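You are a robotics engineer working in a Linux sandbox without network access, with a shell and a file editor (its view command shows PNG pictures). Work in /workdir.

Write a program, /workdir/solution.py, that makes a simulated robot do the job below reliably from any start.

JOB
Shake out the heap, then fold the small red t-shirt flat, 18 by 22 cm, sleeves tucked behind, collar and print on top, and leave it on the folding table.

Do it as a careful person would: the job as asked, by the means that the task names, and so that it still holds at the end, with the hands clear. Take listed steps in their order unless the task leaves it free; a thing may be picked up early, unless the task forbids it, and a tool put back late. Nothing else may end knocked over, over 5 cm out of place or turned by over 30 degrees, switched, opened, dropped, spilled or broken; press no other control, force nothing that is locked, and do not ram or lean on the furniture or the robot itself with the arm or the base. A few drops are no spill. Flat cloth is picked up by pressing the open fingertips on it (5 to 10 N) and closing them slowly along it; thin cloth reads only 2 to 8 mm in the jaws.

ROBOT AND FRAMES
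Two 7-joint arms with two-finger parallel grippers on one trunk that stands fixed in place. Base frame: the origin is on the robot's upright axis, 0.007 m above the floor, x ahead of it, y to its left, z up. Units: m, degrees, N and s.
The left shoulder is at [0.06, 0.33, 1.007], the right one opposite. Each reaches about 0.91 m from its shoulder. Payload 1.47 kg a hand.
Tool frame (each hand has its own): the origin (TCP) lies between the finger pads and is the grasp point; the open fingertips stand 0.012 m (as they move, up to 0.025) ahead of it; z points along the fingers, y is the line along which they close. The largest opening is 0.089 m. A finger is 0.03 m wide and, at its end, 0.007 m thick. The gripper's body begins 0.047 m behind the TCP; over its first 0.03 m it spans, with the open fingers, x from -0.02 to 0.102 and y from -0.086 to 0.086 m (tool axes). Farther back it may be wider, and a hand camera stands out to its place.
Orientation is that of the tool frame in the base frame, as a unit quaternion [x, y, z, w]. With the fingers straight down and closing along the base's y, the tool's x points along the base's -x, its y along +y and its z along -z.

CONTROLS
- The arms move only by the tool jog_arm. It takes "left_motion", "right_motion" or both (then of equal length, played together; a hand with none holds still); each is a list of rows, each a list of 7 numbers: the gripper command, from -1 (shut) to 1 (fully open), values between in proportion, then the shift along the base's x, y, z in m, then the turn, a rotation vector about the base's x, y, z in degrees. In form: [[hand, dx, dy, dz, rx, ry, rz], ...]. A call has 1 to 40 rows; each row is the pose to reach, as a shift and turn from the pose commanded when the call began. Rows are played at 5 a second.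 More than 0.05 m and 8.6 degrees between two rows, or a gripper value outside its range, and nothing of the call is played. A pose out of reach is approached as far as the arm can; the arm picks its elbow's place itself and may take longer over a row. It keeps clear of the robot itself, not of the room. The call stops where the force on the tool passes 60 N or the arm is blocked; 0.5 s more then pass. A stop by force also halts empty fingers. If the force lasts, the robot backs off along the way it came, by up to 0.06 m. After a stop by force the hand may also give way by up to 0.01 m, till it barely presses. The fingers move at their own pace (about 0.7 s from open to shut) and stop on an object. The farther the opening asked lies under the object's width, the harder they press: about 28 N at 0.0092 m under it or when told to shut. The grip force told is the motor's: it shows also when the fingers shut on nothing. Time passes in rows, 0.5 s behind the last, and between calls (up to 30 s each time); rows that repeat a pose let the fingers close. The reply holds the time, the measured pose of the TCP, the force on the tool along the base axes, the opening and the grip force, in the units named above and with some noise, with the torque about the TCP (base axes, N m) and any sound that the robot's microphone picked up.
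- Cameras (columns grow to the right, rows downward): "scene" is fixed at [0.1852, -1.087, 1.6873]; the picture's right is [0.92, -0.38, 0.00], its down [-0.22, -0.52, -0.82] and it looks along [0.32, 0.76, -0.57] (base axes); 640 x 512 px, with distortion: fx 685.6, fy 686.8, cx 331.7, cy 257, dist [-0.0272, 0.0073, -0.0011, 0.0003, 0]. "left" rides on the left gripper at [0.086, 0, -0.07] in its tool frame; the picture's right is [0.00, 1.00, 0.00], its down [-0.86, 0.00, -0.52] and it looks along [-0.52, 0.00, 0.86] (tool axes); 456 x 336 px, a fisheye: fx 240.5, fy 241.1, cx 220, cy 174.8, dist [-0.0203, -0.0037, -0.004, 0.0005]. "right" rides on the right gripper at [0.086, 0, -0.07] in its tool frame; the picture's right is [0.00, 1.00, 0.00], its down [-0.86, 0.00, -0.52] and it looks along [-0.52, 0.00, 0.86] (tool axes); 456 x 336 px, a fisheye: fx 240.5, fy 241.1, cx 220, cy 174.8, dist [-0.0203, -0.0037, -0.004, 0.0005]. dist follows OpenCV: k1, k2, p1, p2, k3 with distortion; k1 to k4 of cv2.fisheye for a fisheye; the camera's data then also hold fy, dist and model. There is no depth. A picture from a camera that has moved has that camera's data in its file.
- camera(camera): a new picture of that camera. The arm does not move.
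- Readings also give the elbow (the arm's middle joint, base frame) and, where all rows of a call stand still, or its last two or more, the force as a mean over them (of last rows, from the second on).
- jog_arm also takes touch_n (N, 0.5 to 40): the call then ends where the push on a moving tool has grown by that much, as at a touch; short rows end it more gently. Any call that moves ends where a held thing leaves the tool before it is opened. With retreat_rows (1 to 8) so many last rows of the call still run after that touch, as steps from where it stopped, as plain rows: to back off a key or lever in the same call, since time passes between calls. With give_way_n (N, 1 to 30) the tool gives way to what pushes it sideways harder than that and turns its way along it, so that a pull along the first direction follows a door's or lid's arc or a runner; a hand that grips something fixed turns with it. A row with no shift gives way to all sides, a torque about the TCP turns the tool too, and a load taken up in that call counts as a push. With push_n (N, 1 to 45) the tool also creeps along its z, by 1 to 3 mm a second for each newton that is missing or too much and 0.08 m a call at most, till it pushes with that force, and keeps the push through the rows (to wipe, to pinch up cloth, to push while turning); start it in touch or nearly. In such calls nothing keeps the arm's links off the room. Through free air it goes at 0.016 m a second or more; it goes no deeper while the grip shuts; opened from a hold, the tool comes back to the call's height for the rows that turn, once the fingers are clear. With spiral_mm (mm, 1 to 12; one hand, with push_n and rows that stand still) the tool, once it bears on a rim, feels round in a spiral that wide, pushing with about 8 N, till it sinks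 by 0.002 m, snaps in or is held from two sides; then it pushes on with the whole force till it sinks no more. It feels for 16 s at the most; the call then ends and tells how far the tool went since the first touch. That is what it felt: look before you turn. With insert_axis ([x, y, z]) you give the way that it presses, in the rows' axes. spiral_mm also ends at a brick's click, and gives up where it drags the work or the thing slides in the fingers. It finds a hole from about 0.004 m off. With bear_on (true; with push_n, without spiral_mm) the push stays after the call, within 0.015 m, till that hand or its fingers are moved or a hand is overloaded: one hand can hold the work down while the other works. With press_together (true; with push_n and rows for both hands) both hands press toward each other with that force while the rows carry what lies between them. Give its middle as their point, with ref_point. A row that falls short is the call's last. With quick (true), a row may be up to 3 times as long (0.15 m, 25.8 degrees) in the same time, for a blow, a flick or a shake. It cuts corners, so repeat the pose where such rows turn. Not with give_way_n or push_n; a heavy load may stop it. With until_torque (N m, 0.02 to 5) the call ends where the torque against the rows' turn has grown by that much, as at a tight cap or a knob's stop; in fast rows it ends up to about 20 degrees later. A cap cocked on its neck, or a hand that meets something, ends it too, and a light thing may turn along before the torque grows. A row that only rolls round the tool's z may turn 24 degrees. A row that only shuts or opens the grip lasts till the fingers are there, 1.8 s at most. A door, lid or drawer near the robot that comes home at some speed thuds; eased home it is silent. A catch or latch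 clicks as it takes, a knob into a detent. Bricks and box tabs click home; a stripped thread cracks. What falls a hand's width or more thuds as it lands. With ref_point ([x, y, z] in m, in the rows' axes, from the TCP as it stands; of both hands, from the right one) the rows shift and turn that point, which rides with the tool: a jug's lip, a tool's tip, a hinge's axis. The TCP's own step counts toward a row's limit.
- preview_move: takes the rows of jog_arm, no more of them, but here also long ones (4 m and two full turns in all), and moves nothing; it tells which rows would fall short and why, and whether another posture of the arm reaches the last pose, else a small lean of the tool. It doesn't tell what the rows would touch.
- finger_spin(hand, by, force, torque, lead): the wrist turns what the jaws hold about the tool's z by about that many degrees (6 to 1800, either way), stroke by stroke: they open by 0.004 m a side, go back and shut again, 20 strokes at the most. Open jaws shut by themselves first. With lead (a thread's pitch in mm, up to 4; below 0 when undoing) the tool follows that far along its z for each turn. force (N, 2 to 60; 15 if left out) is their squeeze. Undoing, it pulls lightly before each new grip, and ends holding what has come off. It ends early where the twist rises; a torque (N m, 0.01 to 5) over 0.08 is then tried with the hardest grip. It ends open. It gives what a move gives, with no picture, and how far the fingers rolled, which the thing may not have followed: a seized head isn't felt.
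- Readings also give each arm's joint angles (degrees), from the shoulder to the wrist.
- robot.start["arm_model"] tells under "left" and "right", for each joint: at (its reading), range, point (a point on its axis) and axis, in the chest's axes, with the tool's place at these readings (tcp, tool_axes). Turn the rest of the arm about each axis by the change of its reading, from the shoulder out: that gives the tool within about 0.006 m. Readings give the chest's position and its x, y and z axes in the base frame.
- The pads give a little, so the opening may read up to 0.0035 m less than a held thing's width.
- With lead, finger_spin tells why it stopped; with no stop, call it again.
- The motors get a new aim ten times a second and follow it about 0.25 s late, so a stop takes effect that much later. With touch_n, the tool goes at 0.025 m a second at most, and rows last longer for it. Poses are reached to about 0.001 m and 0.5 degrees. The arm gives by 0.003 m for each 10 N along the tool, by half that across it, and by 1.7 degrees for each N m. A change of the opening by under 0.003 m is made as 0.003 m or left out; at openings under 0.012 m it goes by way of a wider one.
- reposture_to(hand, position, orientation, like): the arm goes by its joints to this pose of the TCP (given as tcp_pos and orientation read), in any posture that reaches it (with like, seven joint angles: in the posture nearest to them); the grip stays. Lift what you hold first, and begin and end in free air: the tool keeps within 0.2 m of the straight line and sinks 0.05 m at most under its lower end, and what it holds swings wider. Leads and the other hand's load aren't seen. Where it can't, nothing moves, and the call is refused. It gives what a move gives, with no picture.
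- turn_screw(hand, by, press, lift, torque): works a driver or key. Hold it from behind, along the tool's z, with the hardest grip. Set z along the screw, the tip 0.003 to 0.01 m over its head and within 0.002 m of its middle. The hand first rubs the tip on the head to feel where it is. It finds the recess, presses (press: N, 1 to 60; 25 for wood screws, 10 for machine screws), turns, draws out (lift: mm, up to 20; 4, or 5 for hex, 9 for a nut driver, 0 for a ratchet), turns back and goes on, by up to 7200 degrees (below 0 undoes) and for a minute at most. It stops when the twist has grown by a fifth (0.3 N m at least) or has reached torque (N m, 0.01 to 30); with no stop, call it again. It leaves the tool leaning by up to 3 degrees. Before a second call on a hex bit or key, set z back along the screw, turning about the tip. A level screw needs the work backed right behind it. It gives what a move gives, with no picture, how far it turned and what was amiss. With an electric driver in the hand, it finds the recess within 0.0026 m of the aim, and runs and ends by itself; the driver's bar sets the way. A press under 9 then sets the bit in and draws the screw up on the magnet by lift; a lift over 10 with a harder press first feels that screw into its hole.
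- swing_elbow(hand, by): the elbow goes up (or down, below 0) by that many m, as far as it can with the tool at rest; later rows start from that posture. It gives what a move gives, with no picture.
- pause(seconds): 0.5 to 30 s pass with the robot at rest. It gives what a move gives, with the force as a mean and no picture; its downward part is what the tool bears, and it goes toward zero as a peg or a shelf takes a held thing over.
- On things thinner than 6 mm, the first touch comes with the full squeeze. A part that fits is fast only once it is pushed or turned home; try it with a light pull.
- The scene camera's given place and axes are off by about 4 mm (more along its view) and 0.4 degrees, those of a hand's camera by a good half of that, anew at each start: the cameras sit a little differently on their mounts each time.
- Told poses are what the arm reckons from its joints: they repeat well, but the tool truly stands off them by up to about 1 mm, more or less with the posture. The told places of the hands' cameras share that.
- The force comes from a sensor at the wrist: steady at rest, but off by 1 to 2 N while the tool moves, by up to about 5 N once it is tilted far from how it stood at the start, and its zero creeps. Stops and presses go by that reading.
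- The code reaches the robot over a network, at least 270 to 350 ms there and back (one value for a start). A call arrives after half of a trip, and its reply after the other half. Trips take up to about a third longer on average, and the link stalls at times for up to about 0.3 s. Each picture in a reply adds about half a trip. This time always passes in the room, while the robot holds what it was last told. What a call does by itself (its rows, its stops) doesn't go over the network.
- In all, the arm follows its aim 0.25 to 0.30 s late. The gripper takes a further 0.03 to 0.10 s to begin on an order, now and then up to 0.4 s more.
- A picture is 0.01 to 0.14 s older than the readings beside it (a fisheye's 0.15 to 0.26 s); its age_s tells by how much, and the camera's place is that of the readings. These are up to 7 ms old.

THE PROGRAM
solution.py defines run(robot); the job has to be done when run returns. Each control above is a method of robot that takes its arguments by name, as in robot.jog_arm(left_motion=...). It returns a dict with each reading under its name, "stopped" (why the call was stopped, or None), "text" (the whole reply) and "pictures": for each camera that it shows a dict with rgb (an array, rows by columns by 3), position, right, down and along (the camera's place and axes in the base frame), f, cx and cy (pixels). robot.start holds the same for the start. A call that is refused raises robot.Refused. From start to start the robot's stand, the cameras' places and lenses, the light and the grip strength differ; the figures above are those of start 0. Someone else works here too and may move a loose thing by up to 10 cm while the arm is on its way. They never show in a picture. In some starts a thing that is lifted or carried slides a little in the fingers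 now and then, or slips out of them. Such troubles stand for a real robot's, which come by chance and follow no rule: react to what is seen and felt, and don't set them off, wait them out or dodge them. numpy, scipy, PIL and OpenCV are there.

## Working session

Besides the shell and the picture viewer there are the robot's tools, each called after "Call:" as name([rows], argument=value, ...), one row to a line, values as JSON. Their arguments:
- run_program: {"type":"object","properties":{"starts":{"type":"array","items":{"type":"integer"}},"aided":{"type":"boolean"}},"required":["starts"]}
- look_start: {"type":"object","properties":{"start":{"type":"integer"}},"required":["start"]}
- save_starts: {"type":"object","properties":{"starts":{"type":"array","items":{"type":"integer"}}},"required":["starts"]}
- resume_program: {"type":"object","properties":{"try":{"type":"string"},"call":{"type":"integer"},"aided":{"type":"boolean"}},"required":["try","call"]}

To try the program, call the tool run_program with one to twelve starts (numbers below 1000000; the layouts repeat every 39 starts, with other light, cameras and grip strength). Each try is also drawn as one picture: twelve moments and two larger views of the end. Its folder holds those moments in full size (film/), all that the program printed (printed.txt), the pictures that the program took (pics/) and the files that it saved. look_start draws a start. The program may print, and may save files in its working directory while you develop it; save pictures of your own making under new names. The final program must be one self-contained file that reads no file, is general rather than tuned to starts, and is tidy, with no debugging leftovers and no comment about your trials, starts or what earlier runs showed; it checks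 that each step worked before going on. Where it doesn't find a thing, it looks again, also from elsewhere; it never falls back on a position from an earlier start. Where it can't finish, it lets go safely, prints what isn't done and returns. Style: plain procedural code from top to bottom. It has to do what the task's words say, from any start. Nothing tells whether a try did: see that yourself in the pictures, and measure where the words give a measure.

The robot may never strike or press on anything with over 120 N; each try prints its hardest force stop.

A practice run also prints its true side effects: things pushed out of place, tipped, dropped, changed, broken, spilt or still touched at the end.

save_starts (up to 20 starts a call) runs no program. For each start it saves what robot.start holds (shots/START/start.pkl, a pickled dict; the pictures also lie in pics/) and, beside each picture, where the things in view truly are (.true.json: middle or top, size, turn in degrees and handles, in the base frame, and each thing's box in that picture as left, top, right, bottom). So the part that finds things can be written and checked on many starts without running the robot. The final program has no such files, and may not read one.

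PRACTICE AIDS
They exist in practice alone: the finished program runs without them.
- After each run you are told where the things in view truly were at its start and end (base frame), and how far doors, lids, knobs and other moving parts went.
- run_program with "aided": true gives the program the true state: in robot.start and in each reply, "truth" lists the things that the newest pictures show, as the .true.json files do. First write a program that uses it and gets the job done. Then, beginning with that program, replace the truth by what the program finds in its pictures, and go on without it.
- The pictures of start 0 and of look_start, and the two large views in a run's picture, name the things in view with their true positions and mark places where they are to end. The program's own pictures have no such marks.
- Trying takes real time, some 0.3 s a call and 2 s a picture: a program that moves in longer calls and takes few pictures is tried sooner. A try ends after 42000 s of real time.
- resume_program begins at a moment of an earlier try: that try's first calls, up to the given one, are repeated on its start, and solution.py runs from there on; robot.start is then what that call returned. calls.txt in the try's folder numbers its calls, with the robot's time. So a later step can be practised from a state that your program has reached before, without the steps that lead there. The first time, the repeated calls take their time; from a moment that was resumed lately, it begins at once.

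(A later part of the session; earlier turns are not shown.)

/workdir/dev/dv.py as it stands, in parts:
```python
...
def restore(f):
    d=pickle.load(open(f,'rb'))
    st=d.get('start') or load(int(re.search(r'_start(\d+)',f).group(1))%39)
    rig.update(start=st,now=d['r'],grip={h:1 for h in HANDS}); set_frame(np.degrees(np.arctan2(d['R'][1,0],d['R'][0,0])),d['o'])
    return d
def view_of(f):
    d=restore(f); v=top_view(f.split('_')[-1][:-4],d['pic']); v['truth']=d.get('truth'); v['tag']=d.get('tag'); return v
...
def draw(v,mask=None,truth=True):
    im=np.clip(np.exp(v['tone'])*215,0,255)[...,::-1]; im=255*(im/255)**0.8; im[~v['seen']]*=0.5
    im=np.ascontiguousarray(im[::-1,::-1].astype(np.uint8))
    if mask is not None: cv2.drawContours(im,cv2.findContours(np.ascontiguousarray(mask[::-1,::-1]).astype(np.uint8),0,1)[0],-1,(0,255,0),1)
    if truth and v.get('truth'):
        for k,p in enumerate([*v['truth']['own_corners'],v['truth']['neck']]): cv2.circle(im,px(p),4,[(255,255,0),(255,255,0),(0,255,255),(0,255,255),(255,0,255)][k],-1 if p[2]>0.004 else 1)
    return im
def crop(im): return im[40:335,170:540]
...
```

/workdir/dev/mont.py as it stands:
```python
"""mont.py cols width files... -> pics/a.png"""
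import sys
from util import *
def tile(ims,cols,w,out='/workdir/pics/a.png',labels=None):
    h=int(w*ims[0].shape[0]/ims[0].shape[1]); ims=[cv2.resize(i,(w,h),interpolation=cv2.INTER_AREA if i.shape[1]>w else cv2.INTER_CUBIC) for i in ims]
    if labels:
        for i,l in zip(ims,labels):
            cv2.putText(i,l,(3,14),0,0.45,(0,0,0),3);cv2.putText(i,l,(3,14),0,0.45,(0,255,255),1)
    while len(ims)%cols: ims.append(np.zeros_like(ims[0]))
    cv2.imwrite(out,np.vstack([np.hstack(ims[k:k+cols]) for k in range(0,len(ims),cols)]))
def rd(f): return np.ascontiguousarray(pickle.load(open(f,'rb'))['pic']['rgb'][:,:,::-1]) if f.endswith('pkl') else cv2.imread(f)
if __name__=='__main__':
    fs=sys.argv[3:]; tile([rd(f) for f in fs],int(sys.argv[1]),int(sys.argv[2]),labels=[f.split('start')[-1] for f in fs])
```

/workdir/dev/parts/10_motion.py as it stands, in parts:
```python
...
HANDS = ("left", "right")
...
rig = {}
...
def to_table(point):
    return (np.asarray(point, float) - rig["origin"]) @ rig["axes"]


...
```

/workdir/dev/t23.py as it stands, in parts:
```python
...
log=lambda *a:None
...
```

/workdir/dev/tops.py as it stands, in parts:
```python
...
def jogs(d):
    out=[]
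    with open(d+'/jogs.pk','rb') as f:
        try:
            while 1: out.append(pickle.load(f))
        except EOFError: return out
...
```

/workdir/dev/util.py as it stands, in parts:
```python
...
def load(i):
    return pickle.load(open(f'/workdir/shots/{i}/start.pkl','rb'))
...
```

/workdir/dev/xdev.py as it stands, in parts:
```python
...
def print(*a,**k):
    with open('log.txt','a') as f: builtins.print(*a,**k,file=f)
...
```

```bash
cd /workdir/dev; cat util.py feas.py t33.py; cat world.py fake.py fw.py; cat tops.py last.py seq.py t6.py brief.py
```

```text
import pickle,numpy as np,json,cv2,glob,os
def load(i):
    return pickle.load(open(f'/workdir/shots/{i}/start.pkl','rb'))
def things(i):
    th={}
    for c in ['scene','left','right']:
        for t in json.load(open(f'/workdir/shots/{i}/pics/000_{c}.true.json'))['things']: th[t['name']]=t
    return th
def Rz(a): return np.array([[np.cos(a),-np.sin(a),0],[np.sin(a),np.cos(a),0],[0,0,1]])
def true_frame(i):
    th=things(i)
    if 'towel warmer door' in th and 'folding table' not in th:
        d=th['towel warmer door']; v=np.array(d['pivot'])-np.array(d['handles'][0])
        # in table frame pivot (0.074,0.629), handle (0.034,0.245)
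        a=np.arctan2(v[1],v[0])-np.arctan2(0.384,0.040); R=Rz(a)
        return R,np.array(d['handles'][0])-R@np.array([0.034,0.245,0.2])
    if 'folding table' not in th: return None,None
    T=th['folding table']; return Rz(np.radians(T['yaw']+90)),np.array(T['top'])
def project(pic,P):
    P=np.asarray(P,float); d=P-np.asarray(pic['position'])
    x=d@np.asarray(pic['right']);y=d@np.asarray(pic['down']);z=d@np.asarray(pic['along'])
    k=pic['dist']
    if pic['model']=='fisheye':
        r=np.hypot(x,y)+1e-12; t=np.arctan2(r,z); t2=t*t
        td=t*(1+t2*(k[0]+t2*(k[1]+t2*(k[2]+t2*k[3])))); u=x/r*td; v=y/r*td; ok=t<1.15
    else:
        ok=z>0.05; z=np.maximum(z,0.05); x=x/z;y=y/z;r2=x*x+y*y; g=1+r2*(k[0]+r2*(k[1]+r2*k[4]))
        u=x*g+2*k[2]*x*y+k[3]*(r2+2*x*x); v=y*g+k[2]*(r2+2*y*y)+2*k[3]*x*y; ok&=r2<1.2
    return np.stack([np.where(ok,pic['cx']+pic['f']*u,-9),np.where(ok,pic['cy']+pic['fy']*v,-9)],-1)
def ray(pic,uv):
    K=np.array([[pic['f'],0,pic['cx']],[0,pic['fy'],pic['cy']],[0,0,1]])
    uv=np.asarray(uv,float).reshape(-1,1,2)
    n=(cv2.fisheye.undistortPoints if pic['model']=='fisheye' else cv2.undistortPoints)(uv,K,np.asarray(pic['dist'],float)).reshape(-1,2)
    d=n[:,:1]*np.asarray(pic['right'])+n[:,1:]*np.asarray(pic['down'])+np.asarray(pic['along'])
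    return d/np.linalg.norm(d,axis=1,keepdims=True)
from dv import *
def setup(i):
    R,o=true_frame(i); s=load(i); rig.update(start=s,now=s,grip={h:1.0 for h in HANDS},luck=np.random.default_rng(0),setbacks=0,why=None)
    set_frame(np.degrees(np.arctan2(R[1,0],R[0,0])),o); rig['near']=min(HANDS,key=lambda h:np.linalg.norm(shoulder(h)[:2]-[0,-0.05])); rig['far']=OTHER[rig['near']]
    now={}
    for h,poses in((rig['far'],parking_poses(rig['far'])),(rig['near'],lookout_poses(rig['near'],FRONT-0.03,-0.07))):
        for p,M,_ in poses:
            q=min((np.array([a,0,0,90,0,90,0.]) for a in range(-150,151,5)),key=lambda q:np.linalg.norm(arm_pose(h,q)[0]-p)); p0,M0=arm_pose(h,q)[:2]
            for k in np.linspace(0,1,12):
                q=None if q is None else follow(h,q,p0+k*(p-p0),turn(k*turn_between(M0,M))@M0)
            if q is not None and room_gap(arm_balls(h,q))>0.015: break
        now.update({h+'_joint angles':q,h+'_tcp_pos':rig['axes']@p+rig['origin'],h+'_orientation':Rotation.from_matrix(rig['axes']@M).as_quat(),h+'_gripper_width':0.089})
    rig['now']=now
def ideal(lie,poly):
    m=cells_within(placed(lie,poly)); return {'shirt':m,'seen':m|True}
STRIP=np.array([(0,-.09),(.4,-.09),(.42,-.048),(.42,.048),(.4,.09),(0,.09)])
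from feas import *
import time
import dv; dv.NECK_DEPTH,dv.APEX,dv.CLOSING=0.01,0.12,0
for i in map(int,sys.argv[1:]):
    setup(i); s=SIDE[rig['far']]; print('start',i,rig['far'])
    for ang in(75,90,105,120):
        row=[]
        for yc in(-0.2,-0.12,-0.04,0.04):
            a=-s*ang; lie=dict(angle=a,size=1,side=-s,hem=np.zeros(2)); P=placed(lie,STRIP); lie['hem']=np.array([-0.185-P[:,0].min(),s*yc-(0.08 if s<0 else 0)-placed(lie,[0.42,0])[1]]); v=ideal(lie,STRIP); r=''
            for rise in(0.01,0.19):
                sp=shoulder_spots(v,lie,rise); r+=next((c for least,c in((0.7,'G'),(0,'o')) if approach(sp,lambda st:carry_rows(sp,st,least))),'-')
            row.append(r)
        print('  ',ang,row,flush=True)
"""fake robot with an origami shirt, for logic + kinematics tests"""
from fake import *
from matplotlib_free import inside
from scipy import ndimage
HALF=np.array([(0,-0.42),(0.155,-0.42),(0.152,-0.173),(0.196,-0.187),(0.246,-0.105),(0.15,-0.042),(0.048,0),(0.028,-0.014),(0,-0.017)])
POLY=np.vstack([HALF,HALF[-2:0:-1]*[-1,1]])
G=np.stack(np.meshgrid(np.arange(-.25,.25,.002),np.arange(-.43,.01,.002)),-1).reshape(-1,2); G=G[inside(POLY,G)]
def un(v): return v/np.linalg.norm(v)
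def ac(v): return np.array([-v[1],v[0]])
class World(Fake):
    def __init__(s,i,seed=0):
        super().__init__(i); s.R,s.o=true_frame(i); s.rng=np.random.default_rng(seed+i); s.held={}; s.high=False; s.rays={}
        s.U=G*s.rng.uniform(.97,1.03); s.X=s.U.copy(); s.up=np.ones(len(G),bool); s.lay=np.zeros(len(G))
        for k in range(4):
            a=s.rng.uniform(0,7); s.fold(s.X.mean(0)+0.03*np.array([np.cos(a),np.sin(a)]),np.array([np.cos(a),np.sin(a)]))
        s.X+=[-0.19-s.X[:,0].min(),0.0-s.X[:,1].mean()]
    def flat(s,c,ang,up):
        d=np.array([np.cos(ang),np.sin(ang)]); s.X=c+np.outer(s.U[:,1]+0.21,d)-np.outer(s.U[:,0],ac(d))*(1 if up else -1); s.up[:]=up; s.lay[:]=0
    def fold(s,p,n,top=True):
        d=(s.X-p)@n; m=d>0; s.X[m]-=2*np.outer(d[m],n); s.up[m]^=True; s.lay[m]=(2*s.lay.max()+1 if top else 2*s.lay.min()-1)-s.lay[m]
    def tcp(s,h): return (np.array(s.r[h+'_tcp_pos'])-s.o)@s.R
    def jog_arm(s,**k):
        if 'touch_n' in k and len(s.held)==2 and s.tcp('left')[2]>0.2:
            g=np.linalg.norm(s.U[s.held['left']]-s.U[s.held['right']])
            n=1+sum(np.linalg.norm(np.array(s.r['left_tcp_pos'])+a[1:4]-s.r['right_tcp_pos']-b[1:4])<g for a,b in zip(k['left_motion'],k['right_motion'])); cut=n<len(k['left_motion'])
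            k['left_motion']=k['left_motion'][:n];k['right_motion']=k['right_motion'][:n]; r=super().jog_arm(**k)
            if cut: r['stopped']='as was asked'
            return r
        before={h:s.tcp(h) for h in('left','right')}
        r=super().jog_arm(**k)
        for h in('left','right'):
            if h+'_motion' in k and k[h+'_motion'][-1][0]<-0.99 and h not in s.held:
                d=np.linalg.norm(s.X-s.tcp(h)[:2],axis=1); s.held[h]=np.argmin(np.maximum(d,0.004)-1e-6*s.lay)
        s.high|=any(s.tcp(h)[2]>0.3 for h in s.held)
        if len(s.held)==2 and s.tcp('left')[2]<0.1<before['left'][2]: s.dir=before['left'][:2]+np.array(k['left_motion'][-5][1:4])@s.R[:,:2]-s.tcp('left')[:2]
        opened=[h for h in s.held if r[h+'_gripper_width']>0.01]
        if len(opened)==1<len(s.held): del s.held[opened[0]]; opened=[]
        if s.held and (opened or (s.high and all(s.tcp(h)[2]<0.1 for h in s.held))):
            P=[(before[h] if opened else s.tcp(h))[:2] for h in s.held]; tw=np.sign(before[list(s.held)[0]][1]-P[0][1]+1e-9); I=list(s.held.values()); U=s.U-s.U[I[0]]
            if not s.high:
                p=s.X[I].mean(0); q=np.mean(P,0)
                if np.linalg.norm(q-p)<0.012 or getattr(s,'laid',0): pass
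                elif (q-p)@(p-s.X.mean(0))>0: s.X+=q-p
                else: s.fold((p+q)/2,un(p-q))
            elif len(I)==2:
                e=un(U[I[1]]); E=un(P[1]-P[0]); sg=np.sign(U.mean(0)@ac(e)); SG=np.sign(ac(E)@s.dir)
                s.X=P[0]+np.outer(U@e,E)+np.outer(U@ac(e),ac(E))*sg*SG; s.up[:]=sg*SG>0; s.lay[:]=0; s.fold(P[0]-0.022*SG*ac(E),-SG*ac(E),s.rng.random()<.5)
            else:
                e=un(U.mean(0)); s.X=P[0]+tw*(np.outer(U@e,[0,1])+np.outer(U@ac(e),[-1,0])); s.up[:]=True; s.lay[:]=0
                for n in([1,-.25*tw],[-1,-.25*tw])*3: s.fold(P[0]-[0,0.06*tw],un(np.array(n)),s.rng.random()<.5)
            s.laid=not opened; s.held={} if opened else s.held; s.high=False
        return r
    def camera(s,camera):
        p=dict(s.start['pictures'][camera])
        if camera not in s.rays:
            H,W=p['rgb'].shape[:2]; s.rays[camera]=ray({**p,'right':[1,0,0],'down':[0,1,0],'along':[0,0,1]},np.stack(np.meshgrid(np.arange(W),np.arange(H)),-1)).reshape(H,W,3)
        if camera!='scene':
            M=Rot.from_quat(s.r[camera+'_orientation']).as_matrix(); p.update(position=s.r[camera+'_tcp_pos']+M@[0.086,0,-0.07],right=M[:,1],down=M@un(np.array([-.86,0,-.52])),along=M@un(np.array([-.52,0,.86])))
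        D=s.rays[camera]@np.array([p['right'],p['down'],p['along']])@s.R; e=(p['position']-s.o)@s.R; Q=e[:2]+D[...,:2]*(-e[2]/np.minimum(D[...,2:],-1e-3))
        col=np.tile(np.array([150,40,45],np.uint8),(len(G),1)); u,v=np.abs(G[:,0]),-G[:,1]
        col[s.up&(u<.044)&((abs(v-.09)<.014)|(abs(v-.175)<.014))]=(215,215,205); col[s.up&(u<.066)&(abs(v-.138)<.011)]=(200,170,30)
        im=np.full((600,700,3),180,np.uint8); o=np.argsort(s.lay,kind='stable'); ij=((s.X[o]+[.5,.7])/.002)
        J=(ij[:,None]+[(.25,.25),(.75,.25),(.25,.75),(.75,.75)]).astype(int).reshape(-1,2); im[J[:,0],J[:,1]]=np.repeat(col[o],4,0)
        p['rgb']=cv2.remap(im,((Q[...,1]+.7)/.002).astype('f4'),((Q[...,0]+.5)/.002).astype('f4'),1,borderValue=(180,180,180))
        K=[np.argmin(np.linalg.norm(G-q,axis=1)) for q in((-.155,-.42),(.155,-.42),(.246,-.105),(-.246,-.105),(0,0))]; B=np.c_[s.X[K],np.zeros(5)]@s.R.T+s.o
        return {'text':'','pictures':{camera:p},'truth':[dict(name='shirt',own_corners=B[:4],neck=B[4],lies_open=round((im[...,0]!=180).sum()/len(G)*0.9,2))]}
if __name__=='__main__':
    for i in sys.argv[1:]:
        d=f'/tmp/fake/w_start{i}'; os.system(f'rm -rf {d}; mkdir -p {d}'); os.chdir(d)
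        sp=importlib.util.spec_from_file_location('sol','/workdir/solution.py');m=importlib.util.module_from_spec(sp);sp.loader.exec_module(m)
        try: m.run(World(int(i)%39,int(i)//39))
        except Exception:
            import traceback; print('start',i,traceback.format_exc()[-500:])
"""kinematic stand-in for the robot, for dry runs"""
import sys,importlib.util,copy
from util import *
import kin
from scipy.spatial.transform import Rotation as Rot
class Fake:
    class Refused(Exception): pass
    def __init__(s,i):
        s.start=load(i); s.r={k:v for k,v in s.start.items() if k not in('pictures','arm_model')}; s.r['text']=''; s.r['truth']=list(things(i).values()); s.z=true_frame(i)[1][2]
    def preview_move(s,**k): return dict(s.r)
    def reposture_to(s,hand,position,orientation,like):
        s.r.update({hand+'_tcp_pos':position,hand+'_orientation':orientation,hand+'_joint angles':np.round(like,1).tolist(),'stopped':None}); return dict(s.r)
    def pause(s,**k): return dict(s.r)
    def camera(s,camera): return {**s.r,'pictures':{camera:s.start['pictures'][camera]}}
    def jog_arm(s,left_motion=None,right_motion=None,quick=False,touch_n=None,**k):
        s.r['stopped']=None
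        for h,rows in(('left',left_motion),('right',right_motion)):
            if rows is None: continue
            assert 1<=len(rows)<=40
            p0=np.array(s.r[h+'_tcp_pos']);M0=Rot.from_quat(s.r[h+'_orientation']);q=s.r[h+'_joint angles'];lp,lM=p0,M0
            for row in rows:
                p=p0+row[1:4];M=Rot.from_rotvec(row[4:],degrees=True)*M0
                assert np.linalg.norm(p-lp)<=0.05*(3 if quick else 1),np.linalg.norm(p-lp)
                assert np.degrees((M*lM.inv()).magnitude())<=8.6*(3 if quick else 1)
                if touch_n and p[2]<s.z+0.025: s.r['stopped']='the force on the tool changed by as much as was asked';p,M=lp,lM;break
                q=kin.track(s.start['arm_model'][h],np.array(q)*[1,1,.98,1,1,1,1],p,M.as_matrix(),1);lp,lM=p,M
            s.r.update({h+'_tcp_pos':p.tolist(),h+'_orientation':M.as_quat().tolist(),h+'_joint angles':np.round(q,1).tolist(),h+'_gripper_width':max(0.003,(row[0]+1)*0.0445)});n=len(rows)
        s.r['t']=round(s.r['t']+0.85+0.2*n,1)
        return dict(s.r)
if __name__=='__main__':
    os.makedirs('/tmp/fake',exist_ok=True);os.chdir('/tmp/fake')
    for i in sys.argv[1:]:
        sp=importlib.util.spec_from_file_location('sol','/workdir/solution.py');m=importlib.util.module_from_spec(sp);sp.loader.exec_module(m)
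        print('=== start',i)
        try: m.run(Fake(int(i)))
        except RuntimeError as e:
            import traceback; print('FAIL',e,[f.lineno for f in traceback.extract_tb(e.__traceback__)],traceback.extract_tb(e.__traceback__)[-2].line)
"""fw.py start y up : run solution.py in the stand-in from a flat hem-front shirt"""
from world import *
i=int(sys.argv[1]); d=f'/tmp/fake/w_start{i}'; os.system(f'rm -rf {d}; mkdir -p {d}'); os.chdir(d)
sp=importlib.util.spec_from_file_location('sol','/workdir/solution.py');m=importlib.util.module_from_spec(sp);sp.loader.exec_module(m)
w=World(i); w.flat(np.array([0.02,float(sys.argv[2])]),0,False); main=m.main
m.main=lambda:(m.unroll(),main()); m.run(w); print(open('log.txt').read())
"""tops.py cols width run... : top views of runs with the pinch places"""
from dv import *
def jogs(d):
    out=[]
    with open(d+'/jogs.pk','rb') as f:
        try:
            while 1: out.append(pickle.load(f))
        except EOFError: return out
if __name__=='__main__':
  ims=[];lab=[]
  for r in sys.argv[3:]:
    d=r if '/' in r else '../runs/'+r; J=jogs(d); fs=sorted(glob.glob(d+'/s*_top_*')); T=[pickle.load(open(f,'rb'))['r']['t'] for f in fs]+[1e9]
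    for k,f in enumerate(fs):
        if k and T[k]-T[k-1]<4.5: continue
        v=view_of(f); im=draw(v,None); nxt=[t for t in T if t>T[k]+4.5][0]
        for a,kw,b in J:
            if 'push_n' in kw and T[k]<b['t']<nxt:
                for h in HANDS:
                    if h+'_motion' in kw:
                        p=to_table(b[h+'_tcp_pos']); y=(rig['axes'].T@Rotation.from_quat(b[h+'_orientation']).as_matrix())[:,1]*0.02
                        cv2.line(im,px(p-y),px(p+y),(0,200,0),2); cv2.putText(im,f"{h[0]}{b[h+'_gripper_width']*1000:.1f}",px(p+[0.025,0.02,0]),0,0.45,(255,0,0),1)
        ims.append(crop(im)); lab.append(r.split('start')[-1]+f.split('/')[-1][:4]+f" {T[k]:.0f}s")
  tile(ims,int(sys.argv[1]),int(sys.argv[2]),labels=lab)
"""last.py n cols width run... : the last n top views"""
from dv import *
from tops import jogs
ims=[];lab=[]
for r in sys.argv[4:]:
    d=r if '/' in r else '../runs/'+r; J=jogs(d); fs=sorted(glob.glob(d+'/s*_top_*')); T=[pickle.load(open(f,'rb'))['r']['t'] for f in fs]+[1e9]
    K=[k for k in range(len(fs)) if not(k and T[k]-T[k-1]<4.5)][-int(sys.argv[1]):]
    for k in K:
        f=fs[k]; v=view_of(f); im=draw(v,None); nxt=[t for t in T if t>T[k]+4.5][0]
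        for a,kw,b in J:
            if 'push_n' in kw and T[k]<b['t']<nxt:
                for h in HANDS:
                    if h+'_motion' in kw:
                        p=to_table(b[h+'_tcp_pos']); y=(rig['axes'].T@Rotation.from_quat(b[h+'_orientation']).as_matrix())[:,1]*0.02
                        cv2.line(im,px(p-y),px(p+y),(0,200,0),1); cv2.putText(im,f"{h[0]}{b[h+'_gripper_width']*1000:.1f}",px(p+[0.025,0.02,0]),0,0.4,(255,0,0),1)
        ims.append(crop(im)); lab.append(r.split('start')[-1]+f.split('/')[-1][:4]+f" {T[k]:.0f}s")
tile(ims,int(sys.argv[2]),int(sys.argv[3]),labels=lab)
"""seq.py cols width run : top views and scene pictures in order"""
from dv import *
ims=[];lab=[]
for r in sys.argv[3:]:
  for f in sorted(glob.glob(f'../runs/{r}*/s*_top_*')+glob.glob(f'../runs/{r}*/s*_scene_*')):
    if '_top_' in f: ims.append(crop(draw(view_of(f),None)))
    else:
        d=restore(f); u,v,_=project(d['pic'],np.array([[0.0,-0.1,0.05]])@rig['axes'].T+rig['origin']); 
        ims.append(cv2.getRectSubPix(np.clip(255*(d['pic']['rgb'][...,::-1]/200)**0.8,0,255).astype('u1'),(370,295),(float(u[0]),float(v[0]))))
    lab.append(f.split('/')[-2][-8:]+f.split('/')[-1][:4])
tile(ims,int(sys.argv[1]),int(sys.argv[2]),labels=lab)
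from dv import *
ims=[]
for f in sys.argv[1:]:
    v=view_of(f); im=draw(v,None)
    im=cv2.resize(im,None,fx=3,fy=3,interpolation=cv2.INTER_CUBIC)
    for x in np.arange(-0.25,0.3,0.05):
        for y in np.arange(-0.35,0.25,0.05):
            c=tuple(3*np.array(px((x,y)))+1); cv2.drawMarker(im,c,(255,0,0) if abs(x)>1e-6 or abs(y)>1e-6 else (0,255,0),0,7,1)
    ims.append(im[3*90:3*330,3*220:3*490])
tile(ims,2,810)
"""one line per run"""
import sys,re
import numpy as np
M={'H':(0,.155),'A':(.247,.152),'C':(.233,.196),'T':(.315,.246),'S':(.378,.15),'N':(.42,.048)}
def name(g):
    d,k=min((np.hypot(g[0]-x,abs(g[1])-y),k) for k,(x,y) in M.items()); return (k if d<0.06 else '?')+'rl'[g[1]>0]
for d in sorted(sys.argv[1:],key=lambda d:int(d.split('start')[-1])):
    out=[];pend=None;n=0;t=''
    for l in open(d+'/log.txt'):
        w=l.split()
        if not w: continue
        if w[0]=='==': out.append(f"|{w[3][1:]}"); t=w[2]; n=0
        elif w[0]=='pair':
            m=re.search(r'(\[\[.*\]\])',l); pend=''.join(map(name,eval(m.group(1)))) if m else 'CREASE' if 'crease' in l else '??'; pend='-'*n+pend; n+=1
        elif w[0]=='carry': out.append(('F2' if l.count(':(')==2 else 'F1') if w[-1]=='True' else '.')
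        elif len(w)>1 and w[1]=='pinch' and pend: out.append(pend+('s' if l.count(']w')==1 else '')); pend=None
        elif w[0]=='HINDERED': out.append('!<'+' '.join(w[1:]).replace('found no safe way to','nw')[:70]+'>')
        elif w[0] in('rect','GONE','STOPPED','done','Not') or 'Error' in w[0]: out.append(l.strip()[:60])
    print(d.split('start')[-1],t,' '.join(out))
```

```bash
cd /workdir; ls; ls -d */* | head -80 | tr '\n' ' '; python3 - <<'E'
import json
d=json.load(open('/workdir/shots/0/pics/000_scene.true.json'))
for t in (d if isinstance(d,list) else d.get('things',d)):
    if 'shirt' in str(t) or 'table' in str(t): print(t)
E
cd dev; python3 seq.py 4 420 021
```

```text
dev
pics
runs
shots
solution.py
start0
dev/brief.py dev/chain.py dev/chain2.py dev/chain3.py dev/chain4.py dev/dv.py dev/e0.py dev/e1.py dev/e10.py dev/e11.py dev/e12.py dev/e13.py dev/e14.py dev/e2.py dev/e3.py dev/e4.py dev/e5.py dev/e6.py dev/e7.py dev/e8.py dev/e9.py dev/fake.py dev/feas.py dev/fres.py dev/fv.py dev/fw.py dev/kin.py dev/last.py dev/matplotlib_free.py dev/mk.py dev/mkset.py dev/mont.py dev/parts dev/parts_v1 dev/parts_v2 dev/seq.py dev/sub.py dev/t1.py dev/t10.py dev/t11.py dev/t12.py dev/t13.py dev/t14.py dev/t15.py dev/t16.py dev/t17.py dev/t18.py dev/t19.py dev/t2.py dev/t20.py dev/t21.py dev/t22.py dev/t23.py dev/t24.py dev/t25.py dev/t26.py dev/t27.py dev/t28.py dev/t29.py dev/t3.py dev/t30.py dev/t31.py dev/t32.py dev/t33.py dev/t4.py dev/t5.py dev/t6.py dev/t7.py dev/t8.py dev/t9.py dev/tops.py dev/tp.py dev/util.py dev/world.py dev/wt.sh dev/xdev.py dev/xlib.py pics/a.png pics/all_left.png pics/all_right.png {'name': 'small red t-shirt', 'centre': [0.578, -0.111, 0.872], 'corners': [[0.49, -0.136, 0.865], [0.65, -0.195, 0.86], [0.639, -0.028, 0.848], [0.512, 0.007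, 0.859]], 'top_z': 0.931, 'own_corners': [[0.639, -0.105, 0.848], [0.558, -0.133, 0.883], [0.514, 0.0, 0.847], [0.651, -0.165, 0.847]], 'lies_open': 0.21, 'neck': [0.537, -0.113, 0.855], 'box': [269, 263, 388, 338]}
```

View /workdir/pics/a.png

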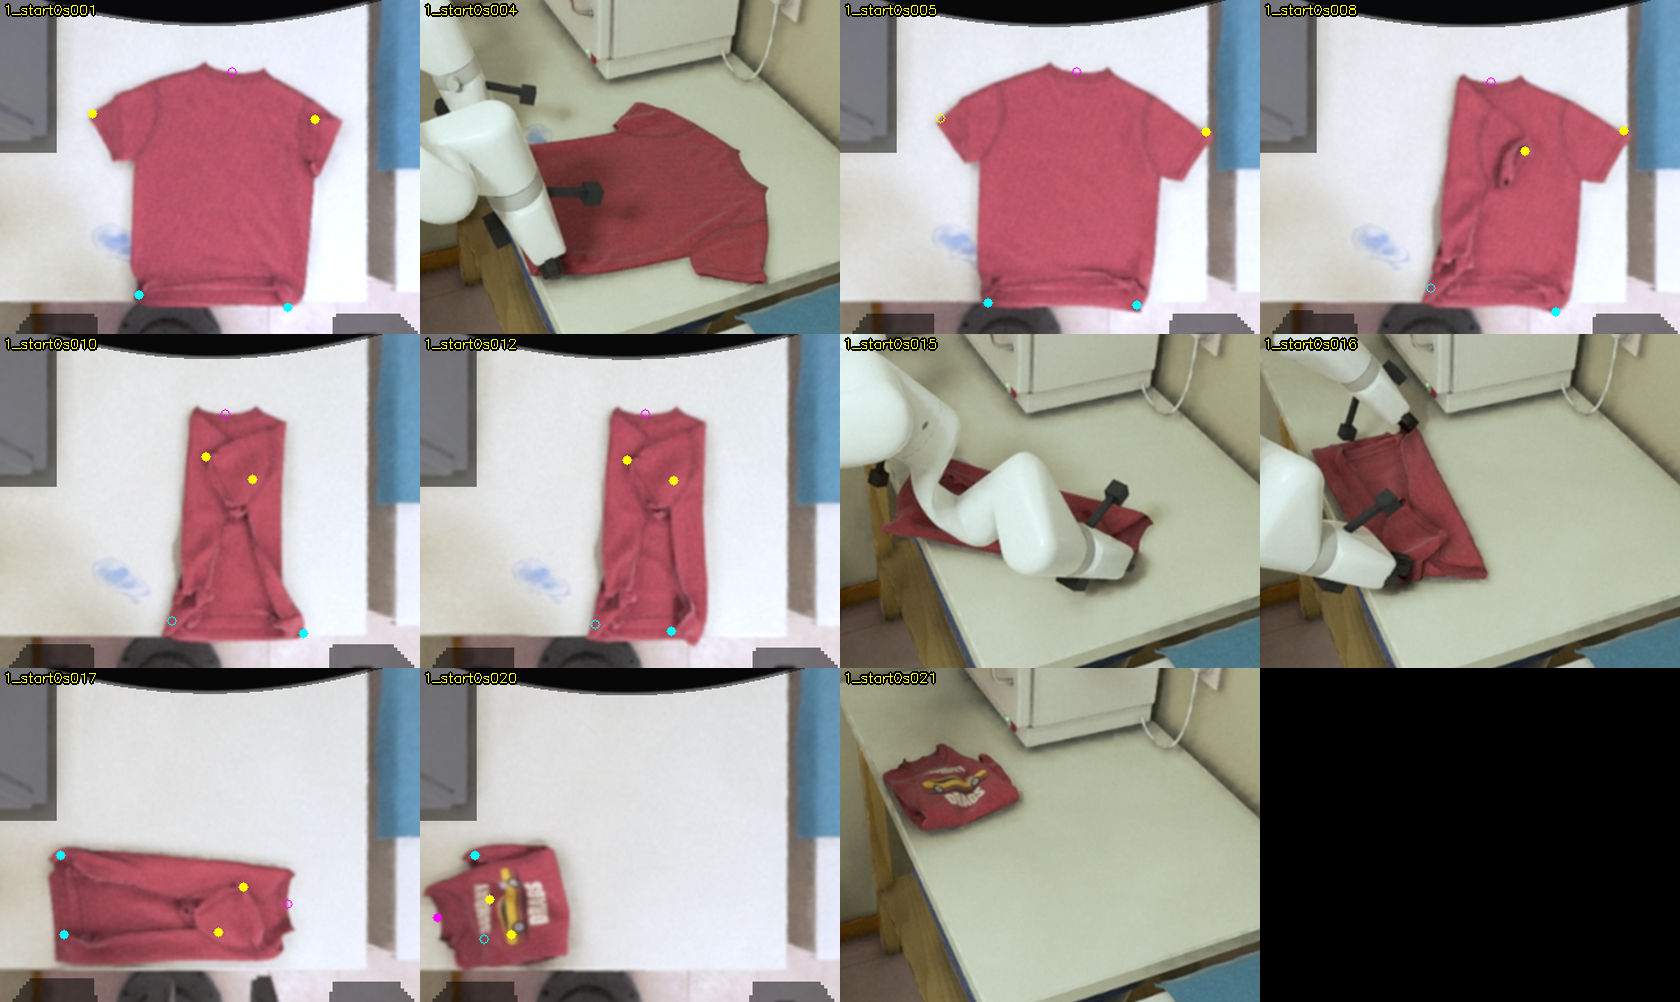

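```bash
cd /workdir/dev; cat dv.py; python3 brief.py ../runs/017_start* | cut -c1-420; cat > t34.py <<'E'
"""views after hem-pair throws"""
from dv import *
import re
ims=[];lab=[]
for d in sorted(glob.glob('../runs/01[4-9]_start*')):
    pend=None;done=None
    if not os.path.exists(d+'/log.txt'): continue
    for l in open(d+'/log.txt'):
        w=l.split()
        if not w: continue
        if w[0]=='pair':
            m=re.search(r'(\[\[.*\]\])',l); pend=np.array(eval(m.group(1))) if m else None
        if w[0]=='laid' and pend is not None and pend[:,0].max()<0.08: done=l
        if w[0]=='==' and done:
            f=glob.glob(f'{d}/{w[1]}_*')[0]; ims.append(crop(draw(view_of(f),None))); lab.append(d[8:]+w[1]+' '+w[3]+done.split()[2]); done=pend=None
tile(ims,5,340,labels=lab)
E
python3 t34.py
```

```text
"""dev helpers that load the solution's parts"""
import sys,re
from util import *
import util
from mont import tile
for f in sorted(glob.glob('/workdir/dev/parts/*.py')): exec(compile(open(f).read(),f,'exec'))
def restore(f):
    d=pickle.load(open(f,'rb'))
    st=d.get('start') or load(int(re.search(r'_start(\d+)',f).group(1))%39)
    rig.update(start=st,now=d['r'],grip={h:1 for h in HANDS}); set_frame(np.degrees(np.arctan2(d['R'][1,0],d['R'][0,0])),d['o'])
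    return d
def view_of(f):
    d=restore(f); v=top_view(f.split('_')[-1][:-4],d['pic']); v['truth']=d.get('truth'); v['tag']=d.get('tag'); return v
def px(p): return int(round((MAP_Y[-1]-p[1])/CELL)),int(round((MAP_X[-1]-p[0])/CELL))
def draw(v,mask=None,truth=True):
    im=np.clip(np.exp(v['tone'])*215,0,255)[...,::-1]; im=255*(im/255)**0.8; im[~v['seen']]*=0.5
    im=np.ascontiguousarray(im[::-1,::-1].astype(np.uint8))
    if mask is not None: cv2.drawContours(im,cv2.findContours(np.ascontiguousarray(mask[::-1,::-1]).astype(np.uint8),0,1)[0],-1,(0,255,0),1)
    if truth and v.get('truth'):
        for k,p in enumerate([*v['truth']['own_corners'],v['truth']['neck']]): cv2.circle(im,px(p),4,[(255,255,0),(255,255,0),(0,255,255),(0,255,255),(255,0,255)][k],-1 if p[2]>0.004 else 1)
    return im
def crop(im): return im[40:335,170:540]
if __name__=='__main__':
    ims=[];fs=sys.argv[3:]
    for f in fs:
        v=view_of(f); ims.append(crop(draw(v,shirt_cells(v))))
    tile(ims,int(sys.argv[1]),int(sys.argv[2]),labels=[f.split('start')[-1][:-4] for f in fs])
0 251s |.21 |.41 ?? |.7 -HrCr |.8 HlHrs |.93 F2 |.74 CREASE |.79 F2 |.47 . F2 |.24 rect [0.203, 0.194] 48.640
1 259s |.22 |.38 ?? |.61 HrTr |.83 HrHls !<lost hold of the cloth (arms [-0.134, 0.131, 0.217])> |.4 ?? |.53 HlTl |.93 CREASE STOPPED stopped in row 5 (right hand): the held thing left t !<was stopped trying to shake the shirt (left room [-0.035, 0.174, 0.154> |.38
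2 253s |.2 |.43 TlSr !<lost hold of the cloth None> |.35 ?? |.69 |.69 CrHr |.57 --ArHr STOPPED stopped in row 5 (right hand): the held thing left t !<lost hold of the cloth (left reach [-0.356, 0.065, 0.286])> |.28 ?? |.56 -AlHl |.67
3 232s |.22 |.35 ?? |.59 NlCl |.64 -?? |.47 |.47 ---?? |.68 |.68 HlCl |.66
4 289s |.22 |.43 ?? |.48 ArHr |.88 HrHl |.94 CREASE |.47 |.47 F1 |.44 |.44 F1 |.43 |.43 . . . . . . !<could not reach the shoulders (arms [-0.072, 0.159, 0.125])> |.43 |.43 . . . . . . !<could not reach the shoulders (arms [-0.054, 0.14, 0.125])> |.43 |.43 . . . . . . !<could not reach the shoulders (arms [-0.072, 0.159, 0.125])> |.43 |.43 . . . . . . !<could not reach the shoulders (arms [-0.053, 0.139, 0.125])> |.4
5 253s |.19 |.27 ?? |.45 ?? |.44 ?? |.46 ?? |.47 ??s |.73 TrHr |.88
6 329s |.18 |.25 ?? |.34 ?? |.48 NlTl |.6 |.6 TrHr |.59 HlAl |.78 F2 |.61 CREASE |.74 F1 |.55 F1 |.54 F1
7 268s |.19 |.32 ?? |.56 ?rHl |.83 CREASE |.54 F1 |.43 . . . . . . F1 |.44 . . . . . . !<could not reach the shoulders (right room [0.042, 0.127, 0.125])> |.44 . . . . . . !<could not reach the shoulders (right reach [-0.053, 0.138, 0.156])> |.44 . . . . . . !<could not reach the shoulders (right reach [-0.037, 0.112, 0.168])> |.44 . . . . . . !<could not reach the shoulders (right room [0.042, 0.127, 0.125])> |.44 .
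8 281s |.2 |.25 ?? |.38 ?? |.65 HrHl |.8 HrHl |.76 CREASE |.48 F1 |.41 . . . . . . F1 |.44 . . . . F2 STOPPED stopped in row 5 (left hand): the arm was blocked (f !<was stopped trying to look at the table (arms [-0.084, 0.083, 0.109])> |.24 rect [0.21, 0.196] 39.880
9 315s |.21 |.42 ?? |.51 ?? |.56 |.56 NlTl |.61 ?? |.74 HrHl |.9 CREASE |.69 F2 |.45 . . . . F2 STOPPED stopped in row 5 (left hand): the arm was blocked; t !<was stopped trying to look at the table (arms [-0.126, 0.01, 0.17])> |.26 rect [0.218, 0.207] 47.320
10 71s |.18 |.36 ?? |.31 GONE
11 309s |.22 |.33 ?? |.74 HrHl |.71 HlTl |.85 HlHr STOPPED stopped in row 2 (left hand): the held thing left th !<lost hold of the cloth (arms [0.025, 0.11, 0.13])> |.34 ?? |.91 F2 |.74 CREASE |.69 F1 |.59 F1 |.52 F2
```

View /workdir/pics/a.png

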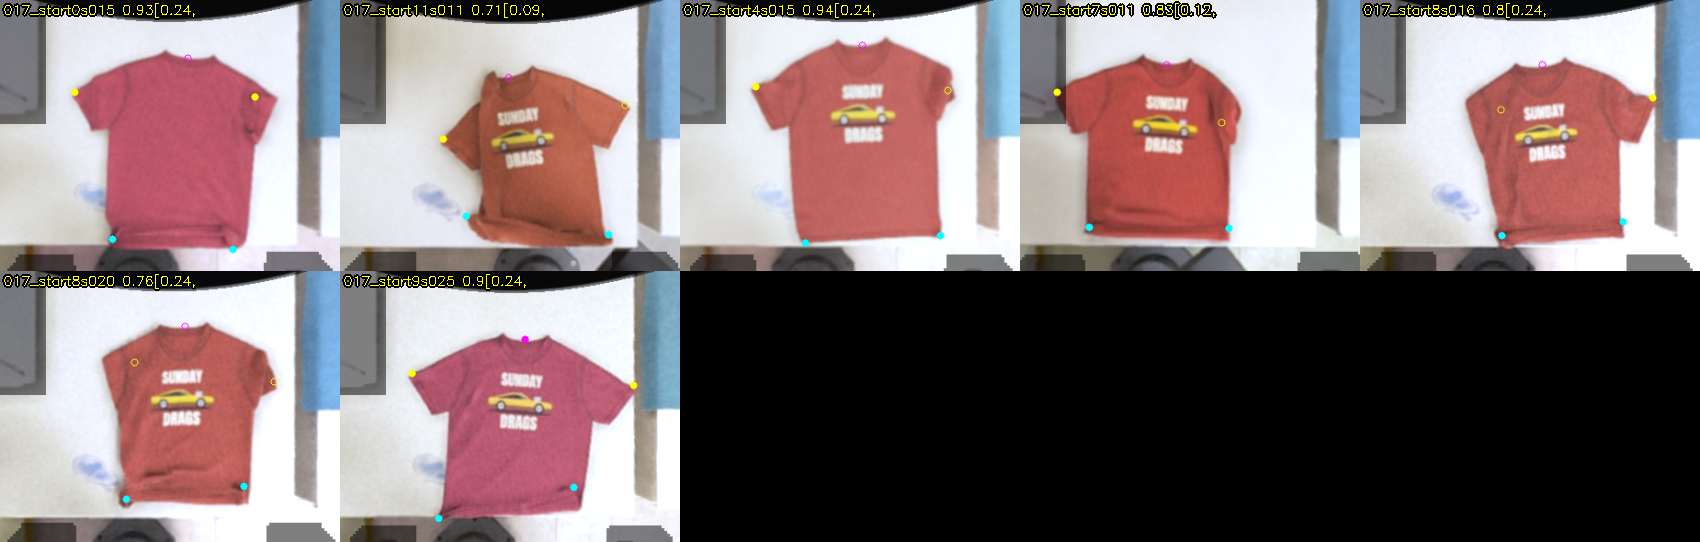

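```bash
cd /workdir/dev; cut -c1-260 ../runs/021*/log.txt; cat > t35.py <<'E'
from dv import *
from tops import jogs
d=glob.glob('../runs/'+sys.argv[1]+'*')[0]; ev=[]
for f in sorted(glob.glob(d+'/s*_*.pkl')):
    D=restore(f); T=D['truth']
    if T and 'near' not in f: ev.append((D['r']['t']+.01,f.split('/')[-1][:10],(1000*np.vstack([T['own_corners'],T['neck']])).round().astype(int).tolist(),round(T['top_z']-rig['origin'][2],3)))
for a,kw,b in jogs(d):
    hs=[h for h in HANDS if h+'_motion' in kw and b[h+'_gripper_width']<0.032]
    if hs: ev.append((b['t'],[(h[0],(1000*to_table(b[h+'_tcp_pos'])).round().astype(int).tolist(),(rig['axes'].T@Rotation.from_quat(b[h+'_orientation']).as_matrix())[:2,1:].T.round(1).tolist()) for h in hs]))
for e in sorted(ev,key=lambda e:e[0]):
    if e[0]>float(sys.argv[2]): print(*e)
E
python3 t35.py 021 165 | sed 's/, /,/g'
```

```text
== s001 138s 0.93
153s/89 pinch l[-0.181, 0.04, 0.026]w8.4 r[-0.182, -0.213, 0.027]w8.4
   laid 0.277 [0.24, 0.0] ([-0.16, -0.09] 0.000)
170s/272 let_go l[-0.203, 0.047, 0.155]w27.5 r[-0.204, -0.228, 0.156]w28.4
== s005 172s 0.96
   lie 0.877 -4.109 [-0.201, -0.09] 1.002
   carry {left:([0.122, 0.114] [-0.019, -0.259]) right:([-0.13, 0.046] [-0.007, -0.096])} (arms [-0.128, 0.025, 0.156])
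   carry {left:([-0.13, 0.046] [-0.007, -0.096]) right:([0.122, 0.114] [-0.019, -0.259])} True
190s/391 pinch l[-0.129, 0.047, 0.026]w2.9 r[0.12, 0.121, 0.026]w2.4
   ease 0.350 ((-154 0) (-19 52))
196s/496 let_go l[-0.139, -0.078, 0.154]w27.5 r[0.099, -0.17, 0.152]w28.4
== s008 200s 0.7
   carry {right:([0.097, -0.344] [0.019, 0.269])} True
210s/568 pinch r[0.098, -0.34, 0.026]w2.9
   ease 1.000 ((-94 0))
218s/629 let_go r[0.118, -0.044, 0.142]w27.9
== s010 221s 0.52
   carry {right:([-0.184, -0.226] [0.006, 0.084])} True
231s/682 pinch r[-0.186, -0.227, 0.026]w2.9
   ease 1.000 ((-94 0))
237s/728 let_go r[-0.179, -0.114, 0.145]w27.9
== s012 239s 0.51
   carry {right:([0.17, -0.187] [-0.325, 0.011, 0.01]) left:([-0.184, -0.011] [0.179, 0.2, 0.01])} True
255s/791 pinch l[-0.182, -0.012, 0.03]w3.5 r[0.173, -0.184, 0.028]w2.9
   ease 0.350 ((-49 52) (131 35))
263s/887 let_go l[-0.03, 0.2, 0.089]w27.5 r[-0.182, -0.177, 0.087]w27.9
  reposture right [1.5, -26.6, 11.6, 156.5, 146.0, 3.8, -140.8] [18.  4.  3. 60. -8. 97. 20.] 266.7
    -> [6.7, 4.2, 15.7, 59.4, -9.1, 97.7, 20.4] 271.2 None
== s017 271s 0.52
   crease {hem:[-0.096, 0.202] angle:-88.000 size:1.000 side:-1.000 face_up:False crease:0.363}
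   carry {left:([-0.151, -0.186] [-0.014, 0.391]) right:([-0.034, -0.205] [-0.014, 0.391])} (arms [-0.158, -0.199, 0.125])
   carry {left:([-0.151, -0.186] [-0.01, 0.286]) right:([-0.034, -0.205] [-0.01, 0.286])} (arms [-0.158, -0.199, 0.125])
   carry {left:([-0.151, -0.186] [-0.008, 0.241]) right:([-0.034, -0.205] [-0.008, 0.241])} (arms [-0.158, -0.199, 0.125])
   carry {left:([-0.151, -0.186] [-0.014, 0.391]) right:([-0.034, -0.205] [-0.014, 0.391])} True
294s/1051 pinch l[-0.147, -0.182, 0.03]w4.0 r[-0.033, -0.205, 0.028]w7.9
   ease 0.000 ((-88 42) (-13 52))
302s/1132 let_go l[-0.165, 0.238, 0.155]w27.5 r[-0.048, 0.215, 0.158]w27.9
  reposture left [30.2, -22.1, 0.7, 146.4, -49.8, 27.5, 71.6] [ 14. -15.  -1. 113.  -0.  82.   0.] 302.3
    -> [14.0, -15.3, -0.3, 113.2, -0.1, 82.0, 0.1] 305.7 None
== s020 309s 0.31
   rect [0.222, 0.24] 57.560
166.8 [('l',[-185,45,36],[[-0.3,-1.0],[0.3,-0.2]]),('r',[-184,-227,35],[[0.0,-1.0],[0.3,-0.0]])]
166.81 s004_scene [[-196,-226,26],[-194,47,39],[133,122,1],[107,-346,9],[212,-119,2]] 0.039
170.1 [('l',[-203,47,155],[[-0.3,-1.0],[0.3,-0.1]]),('r',[-204,-228,156],[[0.0,-1.0],[0.3,-0.0]])]
172.51 s005_top_r [[-201,-224,21],[-196,38,21],[130,122,1],[107,-346,9],[212,-119,2]] 0.026
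190.3 [('l',[-129,47,26],[[-0.9,-0.4],[0.0,0.0]]),('r',[120,121,26],[[0.9,-0.3],[0.3,0.7]])]
194.2 [('l',[-137,-47,35],[[-0.9,-0.4],[0.1,0.2]]),('r',[102,-141,33],[[0.9,-0.3],[0.2,0.3]])]
196.5 [('l',[-139,-78,154],[[-0.9,-0.5],[0.2,0.1]]),('r',[99,-170,152],[[0.9,-0.3],[0.2,0.3]])]
200.01 s008_top_r [[-212,-222,15],[-171,-3,4],[73,-168,17],[108,-342,9],[194,-108,2]] 0.039
210.0 [('r',[98,-340,26],[[-0.1,-1.0],[0.0,0.0]])]
213.9 [('r',[117,-73,30],[[-0.3,-0.8],[0.2,-0.6]])]
217.8 [('r',[118,-44,142],[[-0.4,-0.8],[0.4,-0.6]])]
221.01 s010_top_r [[-190,-235,11],[-169,-4,4],[81,-145,17],[122,-65,19],[198,-98,2]] 0.038
231.2 [('r',[-186,-227,26],[[-0.1,-1.0],[0.0,0.0]])]
234.2 [('r',[-181,-143,25],[[-0.1,-0.7],[-0.1,-0.7]])]
236.6 [('r',[-179,-114,145],[[-0.1,-0.7],[-0.1,-0.7]])]
238.81 s012_top_r [[-187,-143,11],[-174,-11,4],[80,-148,18],[115,-67,19],[198,-98,2]] 0.04
255.0 [('l',[-182,-12,30],[[-0.7,0.8],[0.4,0.4]]),('r',[173,-184,28],[[0.7,-0.8],[0.6,0.5]])]
257.3 [('l',[-129,127,34],[[-0.5,0.9],[0.5,0.3]]),('r',[50,-224,31],[[0.5,-0.9],[0.7,0.4]])]
257.31 s015_scene [[-206,27,3],[-122,131,6],[-1,-150,17],[82,-116,19],[122,-187,2]] 0.038
260.3 [('l',[-2,187,38],[[-0.2,1.0],[0.6,0.1]]),('r',[-153,-174,37],[[0.2,-1.0],[0.8,0.2]])]
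260.31 s016_scene [[-131,186,10],[6,189,11],[-128,-86,17],[-49,-130,19],[-79,-202,13]] 0.037
263.0 [('l',[-30,200,89],[[-0.2,1.0],[0.6,0.1]]),('r',[-182,-177,87],[[0.2,-1.0],[0.8,0.2]])]
271.21 s017_top_r [[-131,186,10],[8,192,7],[-128,-85,17],[-49,-130,18],[-78,-208,2]] 0.037
294.0 [('l',[-147,-182,30],[[0.0,-1.0],[0.7,0.0]]),('r',[-33,-205,28],[[1.0,-0.2],[0.2,0.8]])]
299.2 [('l',[-163,208,37],[[0.0,-1.0],[0.7,0.0]]),('r',[-48,185,39],[[1.0,-0.2],[0.2,0.8]])]
302.3 [('l',[-165,238,155],[[0.0,-1.0],[0.7,0.0]]),('r',[-48,215,158],[[1.0,-0.2],[0.2,0.8]])]
308.71 s020_top_r [[-139,187,4],[9,202,6],[-133,138,25],[-69,177,6],[-102,267,9]] 0.05
308.71 s021_scene [[-139,187,4],[9,202,6],[-133,138,25],[-69,177,6],[-102,267,9]] 0.05
```

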